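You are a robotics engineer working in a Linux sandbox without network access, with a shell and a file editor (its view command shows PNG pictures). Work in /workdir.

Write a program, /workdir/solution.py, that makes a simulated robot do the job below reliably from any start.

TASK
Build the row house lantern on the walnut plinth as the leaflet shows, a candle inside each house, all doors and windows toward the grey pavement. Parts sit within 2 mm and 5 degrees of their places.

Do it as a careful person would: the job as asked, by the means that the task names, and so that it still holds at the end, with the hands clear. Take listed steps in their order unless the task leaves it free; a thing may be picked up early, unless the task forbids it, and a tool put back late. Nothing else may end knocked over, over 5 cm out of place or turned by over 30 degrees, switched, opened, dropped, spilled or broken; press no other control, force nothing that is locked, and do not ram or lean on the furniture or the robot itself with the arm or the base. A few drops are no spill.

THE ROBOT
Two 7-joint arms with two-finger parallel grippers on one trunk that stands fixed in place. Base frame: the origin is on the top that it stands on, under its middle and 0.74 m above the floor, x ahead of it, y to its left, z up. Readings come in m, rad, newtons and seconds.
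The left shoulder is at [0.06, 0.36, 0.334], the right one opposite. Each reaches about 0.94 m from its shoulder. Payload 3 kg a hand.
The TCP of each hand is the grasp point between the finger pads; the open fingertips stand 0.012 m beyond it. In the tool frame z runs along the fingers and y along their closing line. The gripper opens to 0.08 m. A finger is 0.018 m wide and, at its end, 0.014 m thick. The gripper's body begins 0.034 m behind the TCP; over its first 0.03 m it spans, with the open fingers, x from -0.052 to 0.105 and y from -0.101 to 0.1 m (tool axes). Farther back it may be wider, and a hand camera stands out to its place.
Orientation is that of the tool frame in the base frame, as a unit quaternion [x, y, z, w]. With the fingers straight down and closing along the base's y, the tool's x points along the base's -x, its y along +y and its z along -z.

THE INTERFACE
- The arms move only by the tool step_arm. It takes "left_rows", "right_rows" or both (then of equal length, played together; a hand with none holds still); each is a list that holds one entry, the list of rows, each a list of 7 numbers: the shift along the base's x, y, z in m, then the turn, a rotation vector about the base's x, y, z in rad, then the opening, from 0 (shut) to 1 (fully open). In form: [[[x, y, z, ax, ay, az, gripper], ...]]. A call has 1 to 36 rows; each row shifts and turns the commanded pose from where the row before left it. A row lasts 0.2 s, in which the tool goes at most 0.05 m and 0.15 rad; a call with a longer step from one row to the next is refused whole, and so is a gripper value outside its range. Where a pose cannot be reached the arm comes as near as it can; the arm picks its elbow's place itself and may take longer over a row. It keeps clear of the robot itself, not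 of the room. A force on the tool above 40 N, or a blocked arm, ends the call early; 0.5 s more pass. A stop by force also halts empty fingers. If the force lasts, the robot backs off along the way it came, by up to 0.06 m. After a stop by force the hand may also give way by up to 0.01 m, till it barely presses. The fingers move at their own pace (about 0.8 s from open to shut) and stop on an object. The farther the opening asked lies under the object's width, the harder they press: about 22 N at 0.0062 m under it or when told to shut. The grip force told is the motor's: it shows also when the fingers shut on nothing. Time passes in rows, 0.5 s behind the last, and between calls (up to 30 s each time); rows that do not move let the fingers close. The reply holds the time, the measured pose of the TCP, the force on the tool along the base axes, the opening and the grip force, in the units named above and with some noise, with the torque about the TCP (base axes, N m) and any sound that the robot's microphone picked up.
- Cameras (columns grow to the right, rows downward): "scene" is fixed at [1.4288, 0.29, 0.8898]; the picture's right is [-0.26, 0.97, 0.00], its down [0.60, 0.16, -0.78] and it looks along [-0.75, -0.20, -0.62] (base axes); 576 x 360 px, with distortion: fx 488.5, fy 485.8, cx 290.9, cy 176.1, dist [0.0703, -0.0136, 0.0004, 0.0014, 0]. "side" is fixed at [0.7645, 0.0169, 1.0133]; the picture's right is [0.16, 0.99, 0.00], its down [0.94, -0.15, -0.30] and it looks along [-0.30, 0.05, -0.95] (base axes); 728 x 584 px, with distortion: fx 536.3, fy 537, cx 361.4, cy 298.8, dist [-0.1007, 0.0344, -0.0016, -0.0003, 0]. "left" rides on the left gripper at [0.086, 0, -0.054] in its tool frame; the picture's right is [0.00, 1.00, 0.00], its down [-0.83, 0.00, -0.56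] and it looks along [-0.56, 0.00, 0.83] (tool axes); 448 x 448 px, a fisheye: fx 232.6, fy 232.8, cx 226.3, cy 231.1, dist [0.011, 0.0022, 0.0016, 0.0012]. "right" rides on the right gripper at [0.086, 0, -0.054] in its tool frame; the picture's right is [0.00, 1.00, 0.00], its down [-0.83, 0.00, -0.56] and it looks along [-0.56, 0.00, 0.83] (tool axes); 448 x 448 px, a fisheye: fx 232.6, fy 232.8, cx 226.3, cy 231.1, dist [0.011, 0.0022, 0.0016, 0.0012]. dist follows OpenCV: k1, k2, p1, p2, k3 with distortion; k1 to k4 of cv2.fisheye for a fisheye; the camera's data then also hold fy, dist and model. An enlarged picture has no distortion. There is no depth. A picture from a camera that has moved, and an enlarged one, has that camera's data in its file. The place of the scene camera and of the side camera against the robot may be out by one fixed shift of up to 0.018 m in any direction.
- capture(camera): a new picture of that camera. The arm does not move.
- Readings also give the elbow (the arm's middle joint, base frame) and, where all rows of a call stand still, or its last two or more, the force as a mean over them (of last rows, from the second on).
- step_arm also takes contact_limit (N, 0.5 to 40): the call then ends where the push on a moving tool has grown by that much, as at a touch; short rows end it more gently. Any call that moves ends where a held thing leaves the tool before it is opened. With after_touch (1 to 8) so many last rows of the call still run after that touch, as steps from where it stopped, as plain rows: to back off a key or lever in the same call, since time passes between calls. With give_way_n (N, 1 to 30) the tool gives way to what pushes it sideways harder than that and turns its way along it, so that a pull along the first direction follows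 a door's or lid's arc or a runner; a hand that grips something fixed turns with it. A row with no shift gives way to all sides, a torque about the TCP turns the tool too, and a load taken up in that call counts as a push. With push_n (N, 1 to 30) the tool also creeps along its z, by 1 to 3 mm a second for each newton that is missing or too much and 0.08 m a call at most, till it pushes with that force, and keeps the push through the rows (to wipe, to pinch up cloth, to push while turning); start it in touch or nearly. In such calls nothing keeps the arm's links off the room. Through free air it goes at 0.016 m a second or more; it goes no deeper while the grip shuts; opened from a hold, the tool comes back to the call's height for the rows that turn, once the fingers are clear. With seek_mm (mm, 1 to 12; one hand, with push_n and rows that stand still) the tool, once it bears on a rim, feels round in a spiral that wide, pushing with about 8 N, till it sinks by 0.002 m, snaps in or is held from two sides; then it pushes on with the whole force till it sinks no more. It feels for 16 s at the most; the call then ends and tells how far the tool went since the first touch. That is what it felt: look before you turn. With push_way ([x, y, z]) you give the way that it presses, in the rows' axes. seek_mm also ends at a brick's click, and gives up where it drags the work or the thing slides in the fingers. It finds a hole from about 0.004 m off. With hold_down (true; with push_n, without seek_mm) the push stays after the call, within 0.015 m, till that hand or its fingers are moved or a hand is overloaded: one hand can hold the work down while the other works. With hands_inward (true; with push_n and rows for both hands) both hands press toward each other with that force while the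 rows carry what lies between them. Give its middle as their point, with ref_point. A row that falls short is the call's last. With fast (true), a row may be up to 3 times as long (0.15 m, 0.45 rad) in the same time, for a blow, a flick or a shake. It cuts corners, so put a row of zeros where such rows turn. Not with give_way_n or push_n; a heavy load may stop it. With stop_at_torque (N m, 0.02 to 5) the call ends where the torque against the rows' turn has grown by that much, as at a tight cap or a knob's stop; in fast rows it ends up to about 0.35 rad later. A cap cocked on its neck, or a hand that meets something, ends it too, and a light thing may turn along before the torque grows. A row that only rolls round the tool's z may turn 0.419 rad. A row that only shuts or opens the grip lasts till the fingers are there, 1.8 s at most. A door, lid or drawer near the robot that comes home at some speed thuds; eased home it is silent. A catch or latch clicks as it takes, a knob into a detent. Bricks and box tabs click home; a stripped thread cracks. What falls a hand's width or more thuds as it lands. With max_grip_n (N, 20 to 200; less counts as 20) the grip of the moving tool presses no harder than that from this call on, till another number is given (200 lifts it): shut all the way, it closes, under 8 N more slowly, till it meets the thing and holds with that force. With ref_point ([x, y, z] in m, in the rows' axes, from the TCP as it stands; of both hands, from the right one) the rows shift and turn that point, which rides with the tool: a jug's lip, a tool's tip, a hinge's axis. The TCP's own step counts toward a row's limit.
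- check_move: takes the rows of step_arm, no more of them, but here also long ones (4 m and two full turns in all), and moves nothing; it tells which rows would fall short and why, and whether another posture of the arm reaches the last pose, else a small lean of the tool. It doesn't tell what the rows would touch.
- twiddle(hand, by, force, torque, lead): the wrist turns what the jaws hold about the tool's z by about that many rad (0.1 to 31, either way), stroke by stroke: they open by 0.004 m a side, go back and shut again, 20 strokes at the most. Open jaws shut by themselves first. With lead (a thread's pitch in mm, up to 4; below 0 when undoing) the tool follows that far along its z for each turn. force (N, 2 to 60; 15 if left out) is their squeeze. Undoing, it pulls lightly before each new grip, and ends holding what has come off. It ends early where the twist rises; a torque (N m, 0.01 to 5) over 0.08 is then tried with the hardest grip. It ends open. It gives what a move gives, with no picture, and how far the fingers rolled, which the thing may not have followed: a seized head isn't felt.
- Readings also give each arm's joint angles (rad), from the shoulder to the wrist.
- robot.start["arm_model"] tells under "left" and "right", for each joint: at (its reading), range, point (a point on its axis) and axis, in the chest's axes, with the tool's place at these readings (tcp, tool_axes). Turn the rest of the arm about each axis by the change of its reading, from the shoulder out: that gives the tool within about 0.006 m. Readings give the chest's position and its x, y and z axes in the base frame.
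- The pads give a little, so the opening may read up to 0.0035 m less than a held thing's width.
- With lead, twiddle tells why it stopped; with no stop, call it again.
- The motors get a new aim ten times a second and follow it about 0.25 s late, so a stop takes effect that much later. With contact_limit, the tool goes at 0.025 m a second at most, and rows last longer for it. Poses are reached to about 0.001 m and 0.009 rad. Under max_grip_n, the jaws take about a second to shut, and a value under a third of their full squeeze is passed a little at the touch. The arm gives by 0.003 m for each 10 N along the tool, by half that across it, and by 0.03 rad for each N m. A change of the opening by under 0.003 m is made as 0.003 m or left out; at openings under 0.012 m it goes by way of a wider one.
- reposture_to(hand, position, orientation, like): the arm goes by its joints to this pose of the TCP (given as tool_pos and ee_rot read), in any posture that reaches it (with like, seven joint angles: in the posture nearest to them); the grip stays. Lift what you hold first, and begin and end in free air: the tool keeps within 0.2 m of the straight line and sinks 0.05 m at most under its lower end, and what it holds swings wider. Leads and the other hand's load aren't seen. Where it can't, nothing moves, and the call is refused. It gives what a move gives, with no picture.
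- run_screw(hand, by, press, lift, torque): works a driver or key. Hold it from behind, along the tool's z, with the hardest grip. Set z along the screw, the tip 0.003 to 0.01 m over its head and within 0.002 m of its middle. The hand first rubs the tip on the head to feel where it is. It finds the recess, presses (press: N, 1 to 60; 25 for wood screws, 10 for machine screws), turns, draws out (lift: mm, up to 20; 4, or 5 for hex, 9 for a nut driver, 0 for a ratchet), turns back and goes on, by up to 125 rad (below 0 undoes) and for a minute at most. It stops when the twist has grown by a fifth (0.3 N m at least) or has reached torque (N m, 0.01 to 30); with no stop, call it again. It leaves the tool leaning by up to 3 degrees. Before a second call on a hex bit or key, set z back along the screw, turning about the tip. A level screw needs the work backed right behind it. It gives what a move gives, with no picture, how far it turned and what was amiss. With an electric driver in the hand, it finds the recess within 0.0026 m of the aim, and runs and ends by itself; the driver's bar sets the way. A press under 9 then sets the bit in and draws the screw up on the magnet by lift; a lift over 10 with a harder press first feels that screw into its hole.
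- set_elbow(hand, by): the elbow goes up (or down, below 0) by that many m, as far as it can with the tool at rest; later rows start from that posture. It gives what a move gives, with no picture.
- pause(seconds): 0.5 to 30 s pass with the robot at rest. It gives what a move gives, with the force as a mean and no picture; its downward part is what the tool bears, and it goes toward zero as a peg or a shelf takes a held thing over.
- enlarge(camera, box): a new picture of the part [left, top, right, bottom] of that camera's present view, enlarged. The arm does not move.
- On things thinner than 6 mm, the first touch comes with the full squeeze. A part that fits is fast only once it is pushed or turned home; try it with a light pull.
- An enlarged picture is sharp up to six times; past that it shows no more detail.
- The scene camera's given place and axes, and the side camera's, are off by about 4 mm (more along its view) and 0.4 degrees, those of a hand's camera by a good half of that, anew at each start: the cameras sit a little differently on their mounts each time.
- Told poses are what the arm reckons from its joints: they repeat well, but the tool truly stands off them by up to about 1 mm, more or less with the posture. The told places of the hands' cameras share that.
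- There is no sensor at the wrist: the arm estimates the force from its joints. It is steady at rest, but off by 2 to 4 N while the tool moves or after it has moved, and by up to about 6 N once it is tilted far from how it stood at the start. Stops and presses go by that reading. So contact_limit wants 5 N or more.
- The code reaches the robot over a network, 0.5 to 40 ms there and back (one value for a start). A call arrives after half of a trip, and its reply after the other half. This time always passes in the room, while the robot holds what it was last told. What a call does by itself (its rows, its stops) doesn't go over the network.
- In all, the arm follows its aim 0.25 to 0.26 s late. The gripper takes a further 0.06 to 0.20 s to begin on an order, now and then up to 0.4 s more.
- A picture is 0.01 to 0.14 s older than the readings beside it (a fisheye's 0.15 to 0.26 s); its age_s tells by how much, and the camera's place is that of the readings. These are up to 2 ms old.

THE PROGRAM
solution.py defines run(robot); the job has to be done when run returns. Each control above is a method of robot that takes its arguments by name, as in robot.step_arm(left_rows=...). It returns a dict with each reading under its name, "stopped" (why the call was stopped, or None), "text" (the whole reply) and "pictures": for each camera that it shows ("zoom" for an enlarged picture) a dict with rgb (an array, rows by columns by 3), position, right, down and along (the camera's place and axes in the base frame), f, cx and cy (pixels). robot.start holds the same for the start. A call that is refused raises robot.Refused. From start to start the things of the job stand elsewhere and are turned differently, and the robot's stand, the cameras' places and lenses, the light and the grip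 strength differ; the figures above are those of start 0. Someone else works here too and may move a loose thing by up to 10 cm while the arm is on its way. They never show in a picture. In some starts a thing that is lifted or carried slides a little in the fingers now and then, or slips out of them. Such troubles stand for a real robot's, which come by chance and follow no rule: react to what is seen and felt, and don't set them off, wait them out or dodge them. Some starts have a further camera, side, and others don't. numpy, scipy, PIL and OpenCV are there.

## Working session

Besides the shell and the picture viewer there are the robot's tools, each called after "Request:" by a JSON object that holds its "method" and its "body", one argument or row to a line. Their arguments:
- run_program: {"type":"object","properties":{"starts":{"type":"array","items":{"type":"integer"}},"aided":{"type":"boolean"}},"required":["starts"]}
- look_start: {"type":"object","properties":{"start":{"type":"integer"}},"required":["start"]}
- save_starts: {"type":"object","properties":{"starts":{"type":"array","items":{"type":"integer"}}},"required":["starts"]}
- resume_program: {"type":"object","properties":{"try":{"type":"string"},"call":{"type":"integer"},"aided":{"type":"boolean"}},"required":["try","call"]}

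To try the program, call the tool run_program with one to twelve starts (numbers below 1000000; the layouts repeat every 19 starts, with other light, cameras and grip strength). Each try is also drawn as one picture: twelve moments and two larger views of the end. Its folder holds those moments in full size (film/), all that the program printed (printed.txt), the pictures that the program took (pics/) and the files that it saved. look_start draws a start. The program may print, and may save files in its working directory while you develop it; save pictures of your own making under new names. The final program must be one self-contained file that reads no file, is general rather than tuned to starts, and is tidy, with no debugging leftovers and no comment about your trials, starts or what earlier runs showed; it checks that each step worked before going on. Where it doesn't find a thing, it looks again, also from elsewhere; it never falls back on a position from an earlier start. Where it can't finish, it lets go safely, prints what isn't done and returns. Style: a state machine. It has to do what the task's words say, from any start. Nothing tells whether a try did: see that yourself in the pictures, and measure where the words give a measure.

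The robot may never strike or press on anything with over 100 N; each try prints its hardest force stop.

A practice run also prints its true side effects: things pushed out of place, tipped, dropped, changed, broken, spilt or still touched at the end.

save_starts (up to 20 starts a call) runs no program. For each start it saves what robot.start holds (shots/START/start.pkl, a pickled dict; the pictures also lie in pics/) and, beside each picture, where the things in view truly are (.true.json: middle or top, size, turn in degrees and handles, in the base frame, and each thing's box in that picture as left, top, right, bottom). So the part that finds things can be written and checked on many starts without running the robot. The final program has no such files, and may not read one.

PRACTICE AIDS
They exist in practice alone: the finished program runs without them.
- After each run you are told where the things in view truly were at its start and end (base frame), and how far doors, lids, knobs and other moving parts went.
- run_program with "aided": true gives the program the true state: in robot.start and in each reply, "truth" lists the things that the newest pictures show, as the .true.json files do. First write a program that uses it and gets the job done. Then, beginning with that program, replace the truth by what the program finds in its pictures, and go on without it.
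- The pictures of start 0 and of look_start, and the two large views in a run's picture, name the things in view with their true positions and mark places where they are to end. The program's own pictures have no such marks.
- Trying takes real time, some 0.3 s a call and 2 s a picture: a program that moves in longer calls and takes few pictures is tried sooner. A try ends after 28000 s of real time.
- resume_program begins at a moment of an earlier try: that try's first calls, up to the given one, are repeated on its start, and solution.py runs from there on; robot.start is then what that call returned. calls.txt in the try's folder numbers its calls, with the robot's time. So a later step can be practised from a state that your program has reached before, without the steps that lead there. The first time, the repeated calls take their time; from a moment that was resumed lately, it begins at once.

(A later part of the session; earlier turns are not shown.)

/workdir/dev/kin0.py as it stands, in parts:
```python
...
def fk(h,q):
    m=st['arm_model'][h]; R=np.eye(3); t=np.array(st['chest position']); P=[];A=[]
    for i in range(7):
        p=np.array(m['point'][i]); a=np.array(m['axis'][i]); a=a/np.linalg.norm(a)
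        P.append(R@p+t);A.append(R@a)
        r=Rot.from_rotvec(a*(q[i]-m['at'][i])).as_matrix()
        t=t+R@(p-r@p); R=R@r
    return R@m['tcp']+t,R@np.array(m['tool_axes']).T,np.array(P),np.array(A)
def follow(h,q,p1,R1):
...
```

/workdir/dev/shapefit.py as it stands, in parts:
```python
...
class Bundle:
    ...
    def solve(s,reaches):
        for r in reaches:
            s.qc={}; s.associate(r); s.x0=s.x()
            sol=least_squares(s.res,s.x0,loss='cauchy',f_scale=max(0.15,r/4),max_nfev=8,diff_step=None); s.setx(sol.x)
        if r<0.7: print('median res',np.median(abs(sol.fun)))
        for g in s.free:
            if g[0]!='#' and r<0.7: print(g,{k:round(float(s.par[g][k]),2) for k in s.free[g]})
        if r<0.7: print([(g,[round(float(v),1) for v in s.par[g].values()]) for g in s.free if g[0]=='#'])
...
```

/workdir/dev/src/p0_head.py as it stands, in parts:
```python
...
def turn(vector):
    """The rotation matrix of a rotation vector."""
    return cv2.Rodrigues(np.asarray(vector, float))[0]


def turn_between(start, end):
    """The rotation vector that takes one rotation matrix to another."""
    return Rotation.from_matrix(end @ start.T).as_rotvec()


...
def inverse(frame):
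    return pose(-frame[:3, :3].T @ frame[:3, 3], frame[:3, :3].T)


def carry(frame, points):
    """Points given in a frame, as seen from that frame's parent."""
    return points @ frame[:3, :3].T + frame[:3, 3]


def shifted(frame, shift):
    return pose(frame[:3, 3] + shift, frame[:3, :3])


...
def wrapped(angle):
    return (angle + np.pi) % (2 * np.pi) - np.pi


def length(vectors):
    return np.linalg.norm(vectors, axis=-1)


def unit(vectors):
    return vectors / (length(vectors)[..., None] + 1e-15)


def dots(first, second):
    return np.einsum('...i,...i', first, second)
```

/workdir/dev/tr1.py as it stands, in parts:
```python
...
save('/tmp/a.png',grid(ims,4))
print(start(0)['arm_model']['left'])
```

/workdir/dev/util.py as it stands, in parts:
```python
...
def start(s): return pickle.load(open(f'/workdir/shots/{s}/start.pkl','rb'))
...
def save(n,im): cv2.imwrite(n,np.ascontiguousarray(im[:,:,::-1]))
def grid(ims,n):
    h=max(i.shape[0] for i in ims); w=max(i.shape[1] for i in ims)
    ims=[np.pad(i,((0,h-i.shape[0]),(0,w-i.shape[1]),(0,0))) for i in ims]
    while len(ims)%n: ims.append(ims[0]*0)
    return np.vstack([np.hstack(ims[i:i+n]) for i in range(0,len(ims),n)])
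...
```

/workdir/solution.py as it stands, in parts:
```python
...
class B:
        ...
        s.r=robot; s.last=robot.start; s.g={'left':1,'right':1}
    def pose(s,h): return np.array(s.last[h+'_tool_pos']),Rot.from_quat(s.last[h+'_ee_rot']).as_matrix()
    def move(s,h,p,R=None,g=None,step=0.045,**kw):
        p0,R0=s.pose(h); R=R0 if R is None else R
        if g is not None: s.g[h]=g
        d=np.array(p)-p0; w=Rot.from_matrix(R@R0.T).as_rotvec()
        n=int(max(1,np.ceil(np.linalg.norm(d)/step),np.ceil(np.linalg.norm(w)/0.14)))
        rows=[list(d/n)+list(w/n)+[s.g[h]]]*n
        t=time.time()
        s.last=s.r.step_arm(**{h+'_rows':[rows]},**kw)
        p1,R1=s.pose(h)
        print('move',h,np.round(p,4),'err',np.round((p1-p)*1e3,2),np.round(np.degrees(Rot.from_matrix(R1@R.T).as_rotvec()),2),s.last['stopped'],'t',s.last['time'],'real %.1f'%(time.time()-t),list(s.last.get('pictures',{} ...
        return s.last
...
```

View /tmp/a.png

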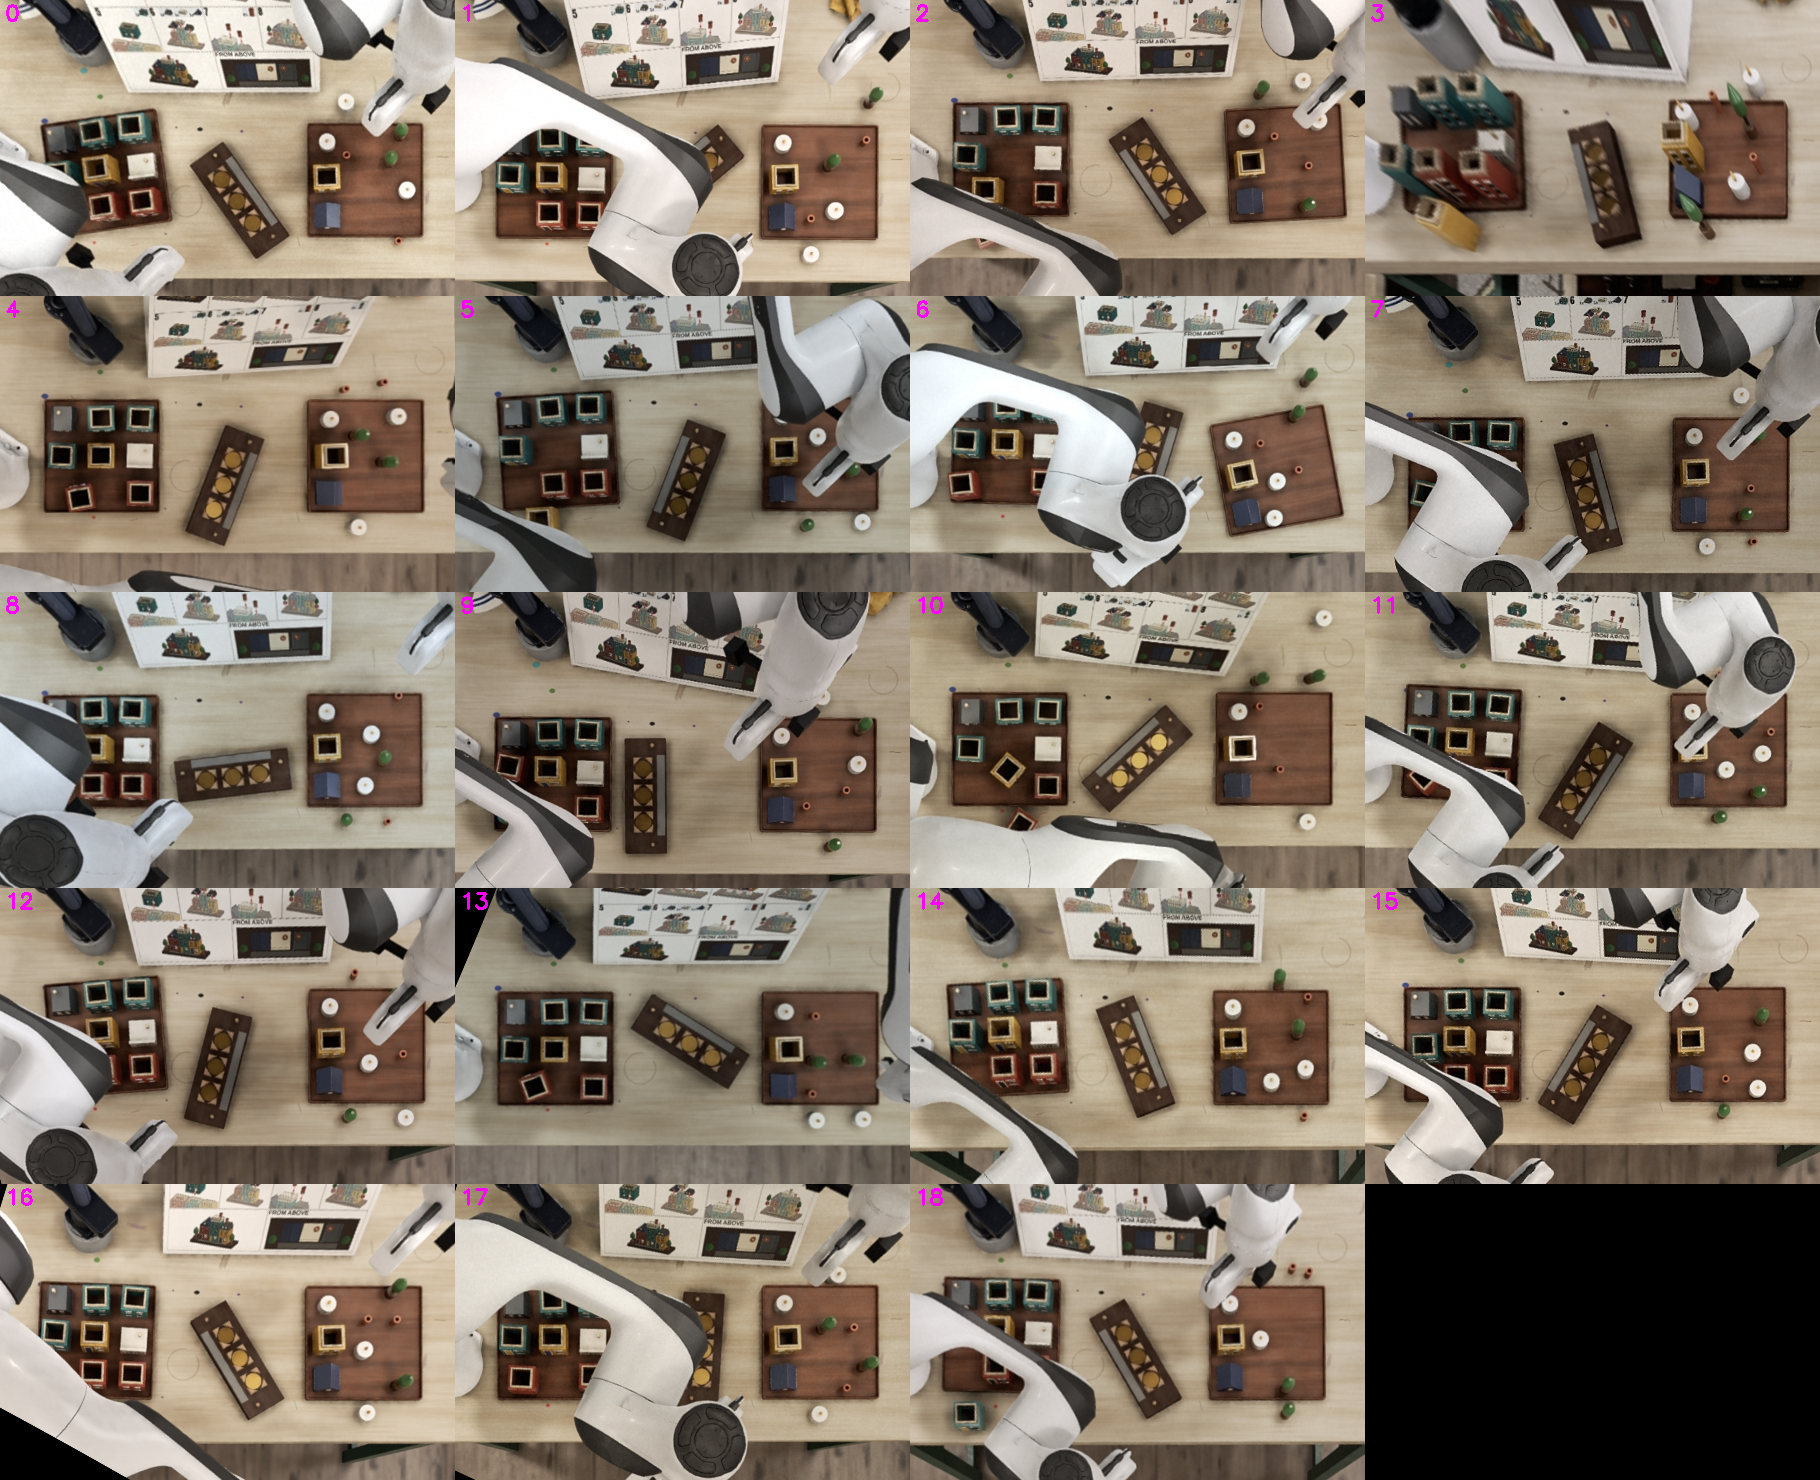

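```bash
cd /workdir/dev/src; cat > p1_mesh.py <<'EOF'
# ---------------------------------------------------------------- shapes

def loft(rings, paints):
    """A solid through anticlockwise rings (mm), closed at both ends.

    paints names the colour of each band between two rings, or of all; '-' is no set colour.
    """
    rings = np.array(rings, float) * MM
    paints = paints.split()
    return rings, paints * (len(rings) - 1) if len(paints) == 1 else paints


def boxy(profile, paints, x=0.0, y=0.0):
    """A loft of rectangles, each given as half width, half depth and height."""
    return loft([[(x + i * a, y + j * b, z) for i, j in ((1, -1), (1, 1), (-1, 1), (-1, -1))]
                 for a, b, z in profile], paints)


def block(xs, ys, zs, paint='-'):
    a, b = np.ptp(xs) / 2, np.ptp(ys) / 2
    return boxy([(0, 0, zs[0]), (a, b, zs[0]), (a, b, zs[1]), (0, 0, zs[1])], paint, np.mean(xs), np.mean(ys))


def circle(radius, sides):
    angles = np.arange(sides) * 2 * np.pi / sides
    return 2 * radius / (1 + np.cos(np.pi / sides)) * np.stack([np.cos(angles), np.sin(angles)], 1)


def lathed(profile, paints, x=0.0, y=0.0, sides=24):
    """A loft of circles, each given as radius and height."""
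    return loft([[(x + a, y + b, z) for a, b in circle(r, sides)] for r, z in profile], paints)


def patch(outline, paint):
    """A flat patch of paint that shows on the side from which its outline runs anticlockwise."""
    middle = [np.mean(outline, 0)] * len(outline)
    return loft([middle, outline, middle], '- ' + paint)


def prisms_of(rings):
    """Upright prisms that enclose a loft: centre, half sizes and the radius of the corners."""
    for lower, upper in zip(rings, rings[1:]):
        rise = upper[:, 2].min() - lower[:, 2].max()
        if rise < 1 * MM:
            continue
        steps = 1 + int(np.abs(upper - lower)[:, :2].max() / (7 * MM))
        for step in range(steps):
            points = np.concatenate([lower + (upper - lower) * (step + k) / steps for k in (0, 1)])
            half = np.ptp(points, axis=0) / 2
            yield [*(points.min(0) + half), *half, half[:2].min() if len(lower) > 4 else 0]


class Shape:
    """The faces, edges, colours and bulk of a thing.  Its origin is the middle of its foot."""

    def __init__(self, lofts, spacing=2 * MM):
        quads, paints, edges = [], [], []
        for rings, bands in lofts:
            sides = rings.shape[1]
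            after = np.roll(rings, -1, axis=1)
            quads.append(np.stack([rings[:-1], after[:-1], after[1:], rings[1:]], 2).reshape(-1, 4, 3))
            face = len(paints) + np.arange(len(bands) * sides).reshape(-1, sides)
            paints += [paint for paint in bands for _ in range(sides)]
            for i, j in itertools.product(range(len(bands)), range(sides)):
                edges.append((rings[i, j], rings[i + 1, j], face[i, j], face[i, j - 1]))
                if i:
                    edges.append((rings[i, j], after[i, j], face[i, j], face[i - 1, j]))
        self.quads = np.concatenate(quads)
        self.paints = np.array(paints)
        areas = np.cross(self.quads[:, 2] - self.quads[:, 0], self.quads[:, 3] - self.quads[:, 1]) / 2
        self.normals, self.areas = unit(areas), length(areas)
        self.vertices = np.unique(self.quads.reshape(-1, 3).round(6), axis=0)
        self.half = np.ptp(self.vertices, axis=0) / 2
        self.centre = self.vertices.min(0) + self.half
        self.radius = length(self.half)
        self.prisms = np.array([prism for rings, _ in lofts for prism in prisms_of(rings)])
        self.sample_edges(edges, spacing)
        self.sample_faces(2 * spacing)
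        self.hull = np.concatenate([self.edge_points, self.skin])

    def sample_edges(self, edges, spacing):
        starts, ends, first, second = (np.array(column) for column in zip(*edges))
        bend = dots(self.normals[first], self.normals[second])
        spans = length(ends - starts)
        counts = ((bend < 0.9999) & (spans > 0.7 * MM)) * np.maximum(1, np.round(spans / spacing)).astype(int)
        edge = np.repeat(np.arange(len(counts)), counts)
        share = (np.concatenate([np.arange(n) for n in counts]) + 0.5) / counts[edge]
        self.edge_points = starts[edge] + share[:, None] * (ends - starts)[edge]
        self.edge_ways = unit(ends - starts)[edge]
        self.edge_spans = spans[edge] / counts[edge]
        self.edge_faces = np.stack([first, second], 1)[edge]
        self.edge_creased = (bend < np.cos(40 * DEG))[edge]

    def sample_faces(self, spacing):
        count = int(self.areas.sum() / spacing ** 2)
        steps = np.arange(count) + 0.5
        self.skin_faces = np.searchsorted(np.cumsum(self.areas), steps / count * self.areas.sum())
        u, v = (0.1 + 0.8 * (steps * ratio % 1)[:, None] for ratio in (0.7548777, 0.5698403))
        a, b, c, d = self.quads[self.skin_faces].transpose(1, 0, 2)
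        self.skin = (a + u * (b - a)) * (1 - v) + (d + u * (c - d)) * v

    def facing(self, eye):
        return dots(self.normals, eye - self.quads[:, 0]) > 1e-9

    def hides(self, eye, points):
        """Which points lie behind one of the faces, as seen from an eye."""
        front = self.facing(eye)
        corners, normals, rays = self.quads[front] - eye, self.normals[front], points - eye
        behind = rays @ normals.T < dots(normals, corners[:, 0]) - 0.05 * MM
        for fence in np.cross(corners, np.roll(corners, -1, axis=1)).transpose(1, 2, 0):
            behind &= rays @ fence <= 1e-16
        return behind.any(1)

    def edges_seen(self, eye):
        """The edge samples that show from an eye, as outline or as crease."""
        fronts = self.facing(eye)[self.edge_faces].sum(1)
        index = np.flatnonzero((fronts == 1) | (fronts == 2) & self.edge_creased)
        return index[~self.hides(eye, self.edge_points[index])]

    def skin_seen(self, eye):
        """The painted samples that show from an eye, and how squarely they face it."""
        slant = dots(self.normals[self.skin_faces], unit(eye - self.skin))
        index = np.flatnonzero((slant > 0.15) & (self.paints[self.skin_faces] != '-'))
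        index = index[~self.hides(eye, self.skin[index])]
        return index, slant[index]

    def crossed(self, eye, points):
        """Which lines of sight from an eye pass through the bulk on the way to their points."""
        rays = (points - eye)[:, None] + 1e-12
        centres, halves = self.prisms[:, :3] - eye, self.prisms[:, 3:6] - 0.5 * MM
        first, second = (centres - halves) / rays, (centres + halves) / rays
        enter, leave = np.minimum(first, second).max(2), np.maximum(first, second).min(2)
        return ((enter < leave) & (enter < 1) & (leave > 0)).any(1)

    def distance(self, points):
        """How far points lie outside the bulk; negative inside."""
        corner = self.prisms[:, 6]
        beyond = np.abs(points[:, None] - self.prisms[:, :3]) - self.prisms[:, 3:6]
        x, y, z = beyond[..., 0] + corner, beyond[..., 1] + corner, beyond[..., 2]
        flat = np.hypot(np.maximum(x, 0), np.maximum(y, 0)) + np.minimum(np.maximum(x, y), 0) - corner
        return (np.hypot(np.maximum(flat, 0), np.maximum(z, 0)) + np.minimum(np.maximum(flat, z), 0)).min(1)
EOF
cat > p2_kit.py <<'EOF'
# ---------------------------------------------------------------- the kit (sizes in mm)

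WIDTH, DEPTH = 28, 26
GROUND_HEIGHT, UPPER_HEIGHT = 42, 36
SLAB, PITCH, ROW, DISC = 16, 58.5, 5, 0.4
TREE_PEGS = ((-108, -15, SLAB), (108, -15, SLAB))
FLAT_PEG, MANSARD_PEG = (12, 10, 14), (-8, 12, 27)
TRAY_FLOOR = 5


def facade(x, half, low, high, paint, out=0.3):
    corners = ((-half, low), (half, low), (half, high), (-half, high))
    return patch([(x + a, -DEPTH - out, z) for a, z in corners], paint)


def window(x, half, low, high):
    return [facade(x, half, low + 1, high - 0.5, '-', 0.2),
            facade(x, half + 1.7, low - 2, low + 0.3, 'white', 0.6),
            facade(x, half + 1.7, high, high + 3, 'white', 0.5)]


def peg(x, y, z):
    return lathed([(0, z), (4, z), (4, z + 7.8), (2.8, z + 9), (0, z + 9)], 'pale', x, y, 16)


def storey(paint, height, front):
    top = height + 5
    return [boxy([(24, 22, 0), (WIDTH, DEPTH, 0), (WIDTH, DEPTH, height), (23.1, 21.1, height),
                  (23.1, 21.1, top - 1.3), (21.8, 19.8, top), (19.3, 17.3, top), (19.3, 17.3, height - 4),
                  (24, 22, height - 4), (24, 22, 0)],
                 f'{paint} {paint} {paint} pale pale pale - - -')] + front


def ground_floor(paint):
    door = [facade(-13.3, 8, 0.5, 34, 'white'), facade(-13.3, 6, 1, 31, '-', 0.5)]
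    return storey(paint, GROUND_HEIGHT, door + window(10.6, 8.2, 14, 33))


def upper_floor(paint):
    return storey(paint, UPPER_HEIGHT, window(-12, 5.4, 9, 28) + window(12, 5.4, 9, 28))


def roof(profile, paint):
    return boxy([(0, 0, 8), (24, 22, 8), (24, 22, 0), (WIDTH, DEPTH, 0)] + profile,
                '- - ' + f'{paint} ' * (len(profile) + 1))


def gable_roof():
    return [roof([(WIDTH, DEPTH, 9), (0.2, DEPTH, 35), (0, 0, 35)], 'navy'),
            patch([(x, -DEPTH - 0.4, 16.4 + z) for x, z in circle(5, 16)], 'white')]


def flat_roof():
    return [roof([(WIDTH, DEPTH, 14), (0, 0, 14)], 'cream'), peg(*FLAT_PEG),
            block((-WIDTH, WIDTH), (-DEPTH, -20), (14, 20), 'cream')]


def mansard_roof():
    return [roof([(WIDTH, DEPTH, 9), (19.2, DEPTH, 27), (0, 0, 27)], 'slate'), peg(*MANSARD_PEG),
            facade(-9, 4.2, 10, 21, 'white', 1), facade(9, 4.2, 10, 21, 'white', 1)]


def candle():
    return [lathed([(0, 0), (17.5, 0), (17.5, 16.6), (0, 16.6)], 'white'),
            lathed([(0, 17), (1.5, 17), (4, 22), (0.8, 31.5), (0, 31.5)], 'yellow', sides=12)]


def chimney_pot():
    return [lathed([(4.5, 0), (7, 0), (7, 18), (8, 18), (8, 22), (4.5, 22), (4.5, 0)],
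                   'clay clay clay clay clay -', sides=20)]


def tree():
    return [lathed([(0, 0), (12, 0), (12, 14), (4, 14), (4, 26), (6.5, 26), (13, 33), (13, 48), (3, 64), (0, 64)],
                   '- - - - green green green green green', sides=20)]


def wedge(x, i, j):
    """One of the four corners of the socket at x."""
    def ring(inset, z):
        a, b, leg = 23.1 - inset, 21.1 - inset, 18 - 3.4 * inset
        return [(x + i * u, ROW + j * v, z) for u, v in ((a, b), (a - leg, b), (a, b - leg))][::i * j]
    rings = [ring(0, SLAB), ring(0, SLAB + 3.8), ring(1.2, SLAB + 5)]
    return loft([[np.mean(rings[0], 0)] * 3, *rings, [np.mean(rings[-1], 0)] * 3], 'pale')


def plinth():
    lofts = [block((-125, 125), (-45, 45), (0, SLAB), 'walnut'),
             block((-87.75, 87.75), (-42.2, -25.2), (SLAB, SLAB + 1.3), 'grey')]
    for x in (-PITCH, 0, PITCH):
        lofts.append(patch([(x + a, ROW + b, SLAB + DISC) for a, b in circle(17.5, 24)], 'yellow'))
        lofts += [wedge(x, i, j) for i in (-1, 1) for j in (-1, 1)]
    return lofts + [peg(*where) for where in TREE_PEGS]


def tray(a=127, b=123, wall=6, height=12):
    rims = [block(xs, ys, (0, height), 'wood') for xs, ys in (
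        ((-a, a), (b - wall, b)), ((-a, a), (-b, wall - b)), ((a - wall, a), (-b, b)), ((-a, wall - a), (-b, b)))]
    return [block((wall - a, a - wall), (wall - b, b - wall), (0, TRAY_FLOOR), 'wood')] + rims


def leaflet():
    return [block((-211, 211), (0, 6), (0, 305), 'paper')]


def holds(height, shifts=(), lower=(), across=None):
    """Where the pads may lie, the best first: closing axis (y is 1), shift along the face, height."""
    along = [(0, height)] + [(0, z) for z in lower] + [(s * x, height) for x in shifts for s in (-1, 1)]
    crosswise = [] if across is None else [(0, x, z - height + across) for x, z in along]
    return [(1, x, z) for x, z in along] + crosswise


class Kind:
    """A sort of thing.  paint is the colour that picks it out; a spun one is round."""

    def __init__(self, name, lofts, paint, pads=(), spun=False, width=2 * DEPTH, spacing=2 * MM, tilt=0.0):
        self.name, self.paint, self.spun = name, paint, spun
        self.shape = Shape(lofts, spacing)
        self.stance = pose(rotation=turn(-tilt * X))
        self.pads, self.widths = pads, (2 * WIDTH * MM, width * MM)


COLOURS = ('red', 'teal', 'yellow')
GROUND = {paint: Kind(f'{paint} ground floor', ground_floor(paint), paint, holds(33, (11, 19), (37, 22, 10), 33))
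          for paint in COLOURS}
UPPER = {paint: Kind(f'{paint} upper floor', upper_floor(paint), paint, holds(27, (11, 19), (31, 18, 10), 27))
         for paint in COLOURS}
GABLE = Kind('gable roof', gable_roof(), 'navy', holds(14, (9,), (17,), 12))
FLAT = Kind('flat roof', flat_roof(), 'cream', holds(12.5, (11, 19), (15, 7), 12.5))
MANSARD = Kind('mansard roof', mansard_roof(), 'slate', holds(16, (10,), (20,), 12))
CANDLE = Kind('candle', candle(), 'white', holds(17, (), (8,)), spun=True, width=35)
CHIMNEY = Kind('chimney pot', chimney_pot(), 'clay', holds(17, (), (21, 13)), spun=True, width=16, spacing=1.5 * MM)
TREE = Kind('tree', tree(), 'green', holds(42, (), (47,)), spun=True, width=26)
PLINTH = Kind('plinth', plinth(), 'walnut', spacing=3 * MM)
TRAY = Kind('tray', tray(), 'wood', spacing=8 * MM)
LEAFLET = Kind('leaflet', leaflet(), 'paper', spacing=12 * MM, tilt=30 * DEG)
EOF
cat > p3_world.py <<'EOF'
# ---------------------------------------------------------------- things and the room that they take

@dataclass(eq=False)
class Thing:
    """A shape at a pose in the base frame."""
    shape: Shape
    frame: np.ndarray
    kind: Kind = None

    @property
    def centre(self):
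        return carry(self.frame, self.shape.centre)

    def at(self, frame):
        return Thing(self.shape, frame, self.kind)

    def distance(self, points, reach):
        """How far points lie from the thing, or the reach where they lie farther."""
        local = carry(inverse(self.frame), points)
        result = np.zeros(len(points)) + reach
        near = (np.abs(local - self.shape.centre) - self.shape.half).max(1) < reach
        if near.any():
            result[near] = np.minimum(result[near], self.shape.distance(local[near]))
        return result

    def hides(self, eye, points):
        rays, towards = unit(points - eye), self.centre - eye
        result = length(towards - (rays @ towards)[:, None] * rays) < self.shape.radius
        if result.any():
            back = inverse(self.frame)
            result[result] = self.shape.crossed(carry(back, eye), carry(back, points[result]))
        return result


def clearance(things, points, radii=0.0, reach=20 * MM):
    """The least room between balls and things, up to a reach."""
    radii = np.zeros(len(points)) + radii
    low, high = (points - radii[:, None]).min(0), (points + radii[:, None]).max(0)
    for thing in things:
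        span = np.abs(thing.frame[:3, :3]) @ thing.shape.half + reach
        if (thing.centre + span > low).all() and (thing.centre - span < high).all():
            reach = min(reach, (thing.distance(points, radii + reach) - radii).min())
    return reach


def fixture(lofts, x=0.0, y=0.0):
    return Thing(Shape(lofts, 1.0), pose((x, y, 0)))


def column(profile, x, y):
    return fixture([lathed([(0, 0)] + profile + [(0, profile[-1][1])], '-')], x, y)


TABLE = fixture([block((-1500, 1500), (-1500, 1500), (-200, 0))])
UNSEEN = fixture([block((-1500, 1500), (-1500, 1500), (-200, 290))])
MAST = column([(58, 0), (58, 130), (30, 130), (30, 900)], 0, 0)
PEDESTAL = [(107, 0), (107, 140), (78, 140), (78, 260), (90, 260), (90, 760)]

FINGER = Shape([loft([[(x * a, y, z) for x, y in ((1, 0), (1, thick), (-1, thick), (-1, 0))] for a, thick, z in (
    (0, 0, -34), (10.5, 26, -34), (10.5, 26, -24), (9, 14, 1), (9, 14, 12), (0, 0, 12))], '-')], 2.5 * MM)
PALM = Shape([boxy([(0, 0, -125), (32, 102, -125), (32, 102, -85), (20, 102, -45), (18, 100, -34), (0, 0, -34)], '-'),
              block((-52, -28), (-16, 16), (-80, -43))], 6 * MM)
CAMERA_BODY = Shape([block((78, 112), (-16, 16), (-80, -46)), block((30, 90), (-10, 10), (-100, -70))], 5 * MM)
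PAD_CENTRE, WIDE_OPEN = 3.25 * MM, 80 * MM


def finger_frames(gap):
    return [pose(side * gap / 2 * Y, turn(Z * np.pi * (side < 0))) for side in (1, -1)]


def hand_points(gap):
    """Points on the hand's surface in the tool frame; those of the fingers come first."""
    return np.concatenate([carry(frame, FINGER.hull) for frame in finger_frames(gap)] + [PALM.hull, CAMERA_BODY.hull])


def hand_turn(azimuth, tilt=0.0):
    """Fingers down and camera toward an azimuth; a tilt about the closing line raises the camera."""
    return turn(azimuth * Z) @ np.diag([1.0, -1, -1]) @ turn(tilt * Y)


def hand_azimuth(frame):
    return np.arctan2(frame[0, 1], -frame[1, 1])
EOF
cat > p4_arm.py <<'EOF'
# ---------------------------------------------------------------- the arms

ROW_SHIFT, ROW_TURN, ROWS_PER_CALL = 45 * MM, 0.14, 36
JOINT_MARGIN, ELBOW_BEND = 0.1, 0.62
CRUISE_ROOM, LINK_ROOM, LEAST_ROOM = 15 * MM, 8 * MM, 1.2 * MM
SAFE_HEIGHT = 0.42


class Halted(Exception):
    """A move did not get where it was sent."""


def eased(steps):
    """Shares of a way that begin and end slowly, none of them longer than one of so many steps."""
    count = int(np.ceil(steps)) + 2
    speeds = np.minimum(1, (np.minimum(np.arange(count), np.arange(count)[::-1]) + 0.7) / 2)
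    return np.cumsum(speeds) / speeds.sum()


def glide(start, end, swing=None, about=None, shift=ROW_SHIFT):
    """The tool's poses, row by row, from start to end.

    swing is its turn about the vertical; with about, it keeps to an arc round that point.
    """
    if swing is None:
        swing = wrapped(hand_azimuth(end) - hand_azimuth(start))
    rest = Rotation.from_matrix((turn(swing * Z) @ start[:3, :3]).T @ end[:3, :3]).as_rotvec()
    first, last = start[:3, 3], end[:3, 3]
    span = length(last - first)
    if about is not None:
        near, far = (complex(*(point - about)[:2]) for point in (first, last))
        spiral = np.log(far / near)
        span = np.hypot(abs(spiral) * max(abs(near), abs(far)), last[2] - first[2])
    poses = []
    for share in eased(max(span / shift, (abs(swing) + length(rest)) / ROW_TURN)):
        position = first + share * (last - first)
        if about is not None:
            point = near * np.exp(share * spiral)
            position[:2] = about[0] + point.real, about[1] + point.imag
        poses.append(pose(position, turn(share * swing * Z) @ start[:3, :3] @ turn(share * rest)))
    return poses


class Arm:
    """One arm: its readings, a model of its joints and links, and its moves."""

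    def __init__(self, robot, name):
        self.robot, self.name = robot, name
        model = robot.start['arm_model'][name]
        chest = pose(robot.start['chest position'], np.array(robot.start['chest axes']).T)
        self.zero, self.limits = np.array(model['at']), np.array(model['range'])
        self.pivots = carry(chest, np.array(model['point']))
        self.axes = unit(np.array(model['axis'])) @ chest[:3, :3].T
        self.home = chest @ pose(model['tcp'], np.array(model['tool_axes']).T)
        self.twists = np.zeros((7, 4, 4))
        self.twists[:, :3, :3] = np.cross(np.eye(3), self.axes[:, None])
        self.twists[:, :3, 3] = np.cross(self.pivots, self.axes)
        self.base = self.pivots[0] * (1, 1, 0)
        self.pedestal = column(PEDESTAL, *self.base[:2])
        self.read(robot.start)
        self.order = self.gap
        self.load = None

    def read(self, reply):
        rotation = Rotation.from_quat(reply[self.name + '_ee_rot']).as_matrix()
        self.tool = pose(reply[self.name + '_tool_pos'], rotation)
        self.joints = np.array(reply[self.name + '_joint angles'])
        self.gap = reply[self.name + '_finger_gap']
        self.force = np.array(reply[self.name + '_contact_force'])
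        return reply['stopped'] if 'stopped' in reply else None

    # -- the model

    def chain(self, joints):
        """The tool's pose and the joints' pivots and axes in a posture."""
        angles = (joints - self.zero)[:, None, None]
        frames = np.eye(4) + np.sin(angles) * self.twists + (1 - np.cos(angles)) * self.twists @ self.twists
        for i in range(1, 7):
            frames[i] = frames[i - 1] @ frames[i]
        pivots = (frames[:, :3, :3] @ self.pivots[..., None])[..., 0] + frames[:, :3, 3]
        return frames[6] @ self.home, pivots, (frames[:, :3, :3] @ self.axes[..., None])[..., 0]

    def follow(self, joints, poses):
        """The postures that the arm takes along poses, or None where it would near a limit."""
        low = np.minimum(self.limits[:, 0] + JOINT_MARGIN, joints - 0.02)
        high = np.maximum(self.limits[:, 1] - JOINT_MARGIN, joints + 0.02)
        low[3] = min(ELBOW_BEND, joints[3] - 0.02)
        postures = []
        for target in poses:
            before = joints
            for share in (0.5, 1, 1):
                tool, pivots, axes = self.chain(joints)
                error = np.append(target[:3, 3] - tool[:3, 3], cv2.Rodrigues(target[:3, :3] @ tool[:3, :3].T)[0])
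                effect = np.hstack([np.cross(axes, tool[:3, 3] - pivots), axes])
                joints = joints + effect @ np.linalg.solve(effect.T @ effect + 1e-7 * np.eye(6), share * error)
            if (joints < low).any() or (joints > high).any() or np.abs(joints - before).max() > 0.45:
                return None
            postures.append(joints)
        return postures

    def links(self, joints):
        """Balls that enclose the links from the elbow to the flange: centres and radii."""
        tool, pivots, axes = self.chain(joints)
        elbow, wrist, flange = pivots[3], pivots[5], tool[:3, 3] - 0.13 * tool[:3, 2]
        aside = 0.075 * axes[5]
        balls = [(elbow, 0.1), (wrist, 0.06), (wrist + aside, 0.058), (wrist - aside, 0.058), (pivots[6], 0.055),
                 (pivots[6] - 0.05 * tool[:3, 2], 0.05), (flange, 0.06), (flange - 0.04 * tool[:3, 2], 0.05)]
        balls += [(wrist - share * (wrist - elbow), 0.085) for share in (0.2, 0.4, 0.6, 0.8)]
        return tuple(np.array(column) for column in zip(*balls))

    def passes(self, joints, poses, things, points, room):
        """The posture after poses, if the links and points on the tool keep clear of things all along."""
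        postures = self.follow(joints, poses)
        if postures is None:
            return None
        centres, radii = (np.concatenate(column) for column in zip(*map(self.links, postures)))
        if clearance([thing for thing in things if thing is not self.pedestal], centres, radii) < LINK_ROOM:
            return None
        if clearance(things, np.concatenate([carry(frame, points) for frame in poses]), reach=room) < room:
            return None
        return postures[-1]

    def route(self, joints, start, end, things, gap, load=None):
        """A free way up, across and down: its poses and the last posture, or None."""
        hand = hand_points(gap)[::3]
        laden = hand if load is None else np.concatenate([hand, carry(load.frame, load.shape.hull[::4])])
        swing = wrapped(hand_azimuth(end) - hand_azimuth(start))
        for swing in (swing, swing - 2 * np.pi * np.sign(swing)):
            for rise in (0, 0.04, 0.09, 0.16, 0.24, 0.32):
                level = max(start[2, 3], end[2, 3]) + rise
                up, over = (shifted(frame, (level - frame[2, 3]) * Z) for frame in (start, end))
                legs = [(glide(start, up), hand, 0.0), (glide(up, over, swing, self.base), laden, CRUISE_ROOM),
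                        (glide(over, end), hand, LEAST_ROOM)]
                legs = [leg for leg, frame in zip(legs, (start, None, end)) if frame is None or level - frame[2, 3] > MM]
                poses = [frame for leg in legs for frame in leg[0]]
                if self.follow(joints, poses) is None:
                    break
                posture = joints
                for leg, points, room in legs:
                    posture = self.passes(posture, leg, things if room else [], points, room)
                    if posture is None:
                        break
                else:
                    return poses, posture
        return None

    def drift(self):
        """How far the elbow has swung from the upright plane through shoulder and wrist."""
        pivots = self.chain(self.joints)[1]
        return abs(unit(np.cross(Z, pivots[5] - pivots[1])) @ (pivots[3] - pivots[1]))

    # -- the moves

    def rows(self, poses):
        return [[*(after[:3, 3] - before[:3, 3]), *turn_between(before[:3, :3], after[:3, :3]), self.order / WIDE_OPEN]
                for before, after in zip([self.tool] + poses, poses)]

    def play(self, rows, **guards):
        """Plays rows; returns why they were stopped, or None."""
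        rows = np.array(rows)
        rows[:, 6] = np.clip(rows[:, 6], 0, 1)
        for chunk in np.array_split(rows, -(-len(rows) // ROWS_PER_CALL)):
            stopped = self.read(self.robot.step_arm(**{self.name + '_rows': [chunk.tolist()]}, **guards))
            if stopped:
                return stopped
        return None

    def drive(self, poses, **guards):
        """Moves along poses, all the way."""
        stopped = self.play(self.rows(poses), **guards)
        if stopped or length(self.tool[:3, 3] - poses[-1][:3, 3]) > 8 * MM:
            raise Halted(stopped or 'the arm fell short')

    def can_drive(self, poses):
        reply = self.robot.check_move(**{self.name + '_rows': [self.rows(poses)]})
        return 'would fall short' not in reply['text']

    def grip(self, gap):
        self.order = min(gap, WIDE_OPEN)
        self.play([[0] * 6 + [self.order / WIDE_OPEN]])

    def settle(self):
        self.read(self.robot.pause(seconds=0.5))

    def rise(self, height):
        if height > self.tool[2, 3] + MM:
            self.drive(glide(self.tool, shifted(self.tool, (height - self.tool[2, 3]) * Z)))

    def azimuth(self):
        return np.arctan2(*(self.tool[:2, 3] - self.base[:2])[::-1])

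    def stand(self, azimuth):
        """Goes high up into the arm's easiest posture, pointing toward an azimuth."""
        first = self.azimuth()
        for step in np.linspace(first, azimuth, 2 + int(abs(azimuth - first) / (75 * DEG)))[1:]:
            joints = np.array([step * self.axes[0, 2], 0, 0, 1.8, 0, np.pi - 1.8, 0])
            tool = self.chain(joints)[0]
            stopped = self.read(self.robot.reposture_to(
                hand=self.name, position=tool[:3, 3].tolist(), like=joints.tolist(),
                orientation=Rotation.from_matrix(tool[:3, :3]).as_quat().tolist()))
            if stopped:
                raise Halted(stopped)
EOF
cat > ../build.py <<'EOF'
import sys,glob
parts=sys.argv[1:] or sorted(glob.glob('/workdir/dev/src/p*.py'))
open('/workdir/solution.py','w').write('\n\n\n'.join(open(p).read().strip('\n') for p in parts)+'\n')
EOF
cd ..; cat > t_arm.py <<'EOF'
from util import *
for f in sorted(glob.glob('src/p[0-4]*.py')): exec(open(f).read())
class R: start=start(0)
import time
for n in('left','right'):
    a=Arm(R,n); print(a.limits[6],a.axes[:,2].round(1),a.chain(a.joints)[0][:3,3],a.tool[:3,3]); print(a.chain(np.array([0,0,0,1.8,0,np.pi-1.8,0]))[0])
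print(len(hand_points(0.08)),len(FINGER.hull),FINGER.prisms*1e3,[ (k.name,len(k.shape.prisms),len(k.shape.edge_points),len(k.shape.skin)) for k in (PLINTH,TRAY,GABLE,TREE,CANDLE,CHIMNEY,GROUND['red'],LEAFLET)])
for s in range(19):
    st=start(s); print(s,np.round(st['left_tool_pos'],2),np.round(st['left_ee_rot'],2),np.round(st['right_tool_pos'],2),np.round(st['right_ee_rot'],2),np.round(st['left_joint angles'],1)[[2,4,6]],np.round(st['arm_model']['left']['point'][0],3))
EOF
python3 t_arm.py
```

```text
[-3.6477  2.0769] [-1.   0.  -1.  -0.   0.6  0.   1. ] [0.6224 0.3139 0.2584] [0.6232 0.313  0.2589]
[[-1.     -0.0001  0.0002  0.6231]
 [-0.0001  1.      0.      0.3599]
 [-0.0002  0.     -1.      0.4364]
 [ 0.      0.      0.      1.    ]]
[-3.6477  2.0769] [ 1.   0.   1.  -0.  -0.6 -0.  -1. ] [ 0.5519 -0.2281  0.2701] [ 0.5521 -0.2279  0.2702]
[[-1.     -0.      0.0001  0.623 ]
 [-0.      1.     -0.0001 -0.3601]
 [-0.0001 -0.0001 -1.      0.4364]
 [ 0.      0.      0.      1.    ]]
2015 377 [[  0.    13.   -29.    10.5   13.     5.     0.  ]
 [  0.    13.   -17.75  10.5   13.     6.25   0.  ]
 [  0.    10.    -5.25   9.75  10.     6.25   0.  ]
 [  0.     7.     6.5    9.     7.     5.5    0.  ]] [('plinth', 30, 1860, 2103), ('tray', 5, 792, 603), ('gable roof', 5, 520, 745), ('tree', 6, 940, 317), ('candle', 3, 408, 250), ('chimney pot', 2, 740, 210), ('red ground floor', 3, 1072, 1491), ('leaflet', 1, 244, 462)]
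0 [0.62 0.31 0.26] [-0.  1.  0.  0.] [ 0.55 -0.23  0.27] [-0.  1.  0.  0.] [ 0.  -0.   0.1] [0.06 0.36 0.  ]
1 [0.54 0.28 0.29] [0. 1. 0. 0.] [ 0.63 -0.18  0.29] [0. 1. 0. 0.] [0.  0.  0.2] [0.06 0.36 0.  ]
2 [0.58 0.31 0.24] [0. 1. 0. 0.] [ 0.62 -0.26  0.28] [0. 1. 0. 0.] [0.  0.  0.1] [0.06 0.36 0.  ]
3 [0.54 0.15 0.27] [0. 1. 0. 0.] [ 0.61 -0.25  0.32] [0. 1. 0. 0.] [0.1 0.  0.4] [0.06 0.36 0.  ]
4 [0.59 0.26 0.33] [0. 1. 0. 0.] [ 0.6  -0.19  0.35] [-0.  1.  0.  0.] [0.1 0.  0.2] [0.06 0.36 0.  ]
5 [0.64 0.2  0.25] [0. 1. 0. 0.] [ 0.61 -0.29  0.35] [0. 1. 0. 0.] [ 0.1 -0.   0.3] [0.06 0.36 0.  ]
6 [0.48 0.33 0.27] [-0.  1.  0. -0.] [ 0.55 -0.1   0.28] [0. 1. 0. 0.] [0.1 0.  0.1] [0.06 0.36 0.  ]
7 [0.6  0.22 0.28] [0. 1. 0. 0.] [ 0.54 -0.23  0.3 ] [0. 1. 0. 0.] [ 0.1 -0.   0.3] [0.06 0.36 0.  ]
8 [0.6  0.36 0.35] [0. 1. 0. 0.] [ 0.52 -0.19  0.34] [-0.  1.  0.  0.] [-0. -0. -0.] [0.06 0.36 0.  ]
9 [0.53 0.1  0.31] [0. 1. 0. 0.] [ 0.56 -0.35  0.27] [0. 1. 0. 0.] [0.2 0.  0.5] [0.06 0.36 0.  ]
10 [0.57 0.37 0.33] [0. 1. 0. 0.] [ 0.6  -0.15  0.26] [0. 1. 0. 0.] [-0. -0. -0.] [0.06 0.36 0.  ]
11 [0.53 0.18 0.29] [0. 1. 0. 0.] [ 0.5  -0.28  0.34] [ 0.  1.  0. -0.] [0.1 0.  0.4] [0.06 0.36 0.  ]
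12 [0.62 0.23 0.28] [0. 1. 0. 0.] [ 0.5  -0.28  0.25] [0. 1. 0. 0.] [ 0.1 -0.   0.2] [0.06 0.36 0.  ]
13 [0.57 0.25 0.31] [0. 1. 0. 0.] [ 0.56 -0.19  0.34] [-0.  1.  0.  0.] [0.1 0.  0.2] [0.06 0.36 0.  ]
14 [0.44 0.32 0.34] [0. 1. 0. 0.] [ 0.69 -0.36  0.24] [0. 1. 0. 0.] [0.1 0.  0.1] [0.06 0.36 0.  ]
15 [0.52 0.22 0.27] [0. 1. 0. 0.] [ 0.57 -0.31  0.28] [0. 1. 0. 0.] [0.1 0.  0.3] [0.06 0.36 0.  ]
16 [0.51 0.22 0.33] [0. 1. 0. 0.] [ 0.69 -0.36  0.24] [ 0.  1.  0. -0.] [0.1 0.  0.3] [0.06 0.36 0.  ]
17 [0.5  0.23 0.29] [0. 1. 0. 0.] [ 0.55 -0.19  0.31] [0. 1. 0. 0.] [0.1 0.  0.3] [0.06 0.36 0.  ]
18 [0.52 0.21 0.25] [0. 1. 0. 0.] [ 0.63 -0.28  0.29] [0. 1. 0. 0.] [0.5 0.1 0.3] [0.06 0.36 0.  ]
```

```bash
cd /workdir/dev; cat > x_survey.py <<'EOF'
import pickle,time
class Cam:
    def __init__(s,arm):
        s.arm=arm; d=arm.robot.start['pictures'][arm.name]; s.d=d
        s.mount=inverse(arm.tool)@pose(d['position'],np.stack([d['right'],d['down'],d['along']],1)); s.log=[]
    def view(s,target,az,slope,dist):
        R=hand_turn(az,34*DEG-slope); e=pose(rotation=R)@s.mount
        return pose(target-dist*e[:3,2]-e[:3,3],R)
    def shot(s,du,dv,half,tag):
        c=(s.d['cx']+du,s.d['cy']+dv)
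        z=s.arm.robot.enlarge(camera=s.arm.name,box=[int(c[0]-half),int(c[1]-half),int(c[0]+half),int(c[1]+half)])['pictures']['zoom']
        s.log.append(dict(z,tool=s.arm.tool,gap=s.arm.gap,tag=tag)); print(tag,z['rgb'].shape,round(z['f']))
def run(robot):
    L,R=Arm(robot,'left'),Arm(robot,'right'); C=Cam(L)
    t0=time.time()
    R.rise(0.42); R.stand(-110*DEG); L.rise(0.42)
    things=[UNSEEN,MAST,R.pedestal,L.pedestal]
    def go(target,azs,slope,dist):
        for az in azs:
            v=C.view(target,az,slope,dist); r=L.route(L.joints,L.tool,v,things,0.08)
            if r:
                L.drive(r[0]); e=(L.tool[:3,3]-v[:3,3])*1e3; L.settle(); e2=(L.tool[:3,3]-v[:3,3])*1e3
                print('az',round(az/DEG),len(r[0]),e.round(1),e2.round(1),(L.joints-r[1]).round(2).max(),'drift',round(L.drift(),2),round(time.time()-t0)); return True
        print('no view')
    for a in np.array([5,-25,-52,-80])*DEG:
        tg=L.base+0.55*np.array([np.cos(a),np.sin(a),0])
        if go(tg,a+np.array([0,-30,30,-60,60,90,120])*DEG,20*DEG,0.5):
            C.shot(0,-20,135,'wide'); C.shot(-62,-25,75,'tile'); C.shot(62,-25,75,'tile')
    P=[t for t in robot.start['truth'] if 'plinth' in t['name']][0]; tg=np.array(P['centre'])
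    things[0]=fixture([block((-1500,1500),(-1500,1500),(-200,100))])
    for az,sl in((-50,30),(40,10),(130,30),(-140,25)):
        if go(tg,[az*DEG],sl*DEG,0.3): C.shot(0,0,100,'plinth')
    pickle.dump(dict(log=C.log,truth=robot.start['truth'],start={k:v for k,v in robot.start.items() if k!='text'}),open('log.pkl','wb'))
    print('done',time.time()-t0)
EOF
python3 build.py src/p[0-4]*.py x_survey.py
```

```text
(no output)
```

Request:
{"method": "run_program", "body": {
  "starts": [15],
  "aided": true
}}

```text
start 15: the program ran to its end; ended at 47 s after 36 calls; force stops 0; side effects: none; picture: runs/008_start15/film.png
truly, at the start (base frame, m): walnut plinth middle [0.412, -0.005, 0.013], turned -76.0 degrees; battery candle middle [0.486, 0.245, 0.021], turned 43.0 degrees; red ground floor piece middle [0.247, -0.219, 0.029], turned 45.0 degrees; red upper floor piece middle [0.306, -0.161, 0.026], turned 44.0 degrees; gable roof piece middle [0.599, 0.132, 0.023], turned 46.0 degrees; battery candle middle [0.653, 0.269, 0.021], turned -169.0 degrees; teal ground floor piece middle [0.153, -0.222, 0.029], turned 46.0 degrees; teal upper floor piece middle [0.193, -0.047, 0.026], turned 42.0 degrees; teal upper floor piece middle [0.134, -0.106, 0.026], turned 47.0 degrees; flat roof piece middle [0.25, -0.104, 0.017], turned 44.0 degrees; chimney pot middle [0.653, 0.186, 0.016], turned 88.0 degrees; battery candle middle [0.716, 0.222, 0.021], turned -46.0 degrees; yellow ground floor piece middle [0.191, -0.163, 0.029], turned 45.0 degrees; yellow upper floor piece middle [0.542, 0.189, 0.026], turned 47.0 degrees; mansard roof piece middle [0.076, -0.165, 0.023], turned 45.0 degrees; chimney pot middle [0.479, 0.338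, 0.007], turned 43.0 degrees
truly, at the end (base frame, m): walnut plinth middle [0.412, -0.005, 0.013], turned -76.0 degrees; battery candle middle [0.486, 0.245, 0.021], turned 43.0 degrees; red ground floor piece middle [0.247, -0.219, 0.029], turned 45.0 degrees; red upper floor piece middle [0.306, -0.161, 0.026], turned 44.0 degrees; gable roof piece middle [0.599, 0.132, 0.023], turned 46.0 degrees; battery candle middle [0.653, 0.269, 0.021], turned -169.0 degrees; teal ground floor piece middle [0.153, -0.222, 0.029], turned 46.0 degrees; teal upper floor piece middle [0.193, -0.047, 0.026], turned 42.0 degrees; teal upper floor piece middle [0.134, -0.106, 0.026], turned 47.0 degrees; flat roof piece middle [0.25, -0.104, 0.017], turned 44.0 degrees; chimney pot middle [0.653, 0.186, 0.016], turned 88.0 degrees; battery candle middle [0.716, 0.222, 0.021], turned -46.0 degrees; yellow ground floor piece middle [0.191, -0.163, 0.029], turned 45.0 degrees; yellow upper floor piece middle [0.542, 0.189, 0.026], turned 47.0 degrees; mansard roof piece middle [0.076, -0.165, 0.023], turned 45.0 degrees; chimney pot middle [0.479, 0.338, 0.007], turned 43.0 degrees
az 5 29 [ 0.9 -0.2 -0.8] [ 1.  -0.4 -0.3] 0.02 drift 0.0 10
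wide (448, 448, 3) 285
tile (448, 448, 3) 578
tile (448, 448, 3) 579
az -25 10 [-0.7 -0.2 -0.3] [-0.6  0.1 -0.2] 0.02 drift 0.01 13
wide (448, 448, 3) 285
tile (448, 448, 3) 578
tile (448, 448, 3) 579
az -52 9 [ 0.1  0.2 -0.3] [ 0.2  0.3 -0.2] 0.02 drift 0.02 17
wide (448, 448, 3) 285
tile (448, 448, 3) 578
tile (448, 448, 3) 579
az -20 8 [-0.6  0.  -0.2] [-0.3 -0.1  0. ] 0.01 drift 0.01 20
wide (448, 448, 3) 285
tile (448, 448, 3) 578
tile (448, 448, 3) 579
az -50 15 [-0.6 -0.5 -0.3] [-0.4 -0.3  0.2] 0.06 drift 0.02 25
plinth (448, 448, 3) 458
az 40 19 [ 0.5 -0.3 -0.2] [ 0.7 -0.2  0. ] 0.02 drift 0.0 28
plinth (448, 448, 3) 458
az 130 19 [-0.5  0.3  0.5] [-0.6  0.3  0.4] 0.02 drift 0.01 32
plinth (448, 448, 3) 458
az -140 17 [ 0.  -0.2 -0.6] [ 0.  -0.1 -0.6] 0.01 drift 0.0 36
plinth (448, 448, 3) 458
done 36.27601504325867
```

```bash
cd /workdir/dev; cat > mont2.py <<'EOF'
from util import *
import sys
d=pickle.load(open(glob.glob(f'/workdir/runs/{sys.argv[1]}*/log.pkl')[0],'rb'))
L=d['log']; L=eval('L['+sys.argv[2]+']') if len(sys.argv)>2 else L
save('/tmp/a.png',grid([p['rgb'][::-1,::-1] for p in L],int(sys.argv[3]) if len(sys.argv)>3 else 4))
EOF
python3 mont2.py 008
```

```text
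(no output)
```

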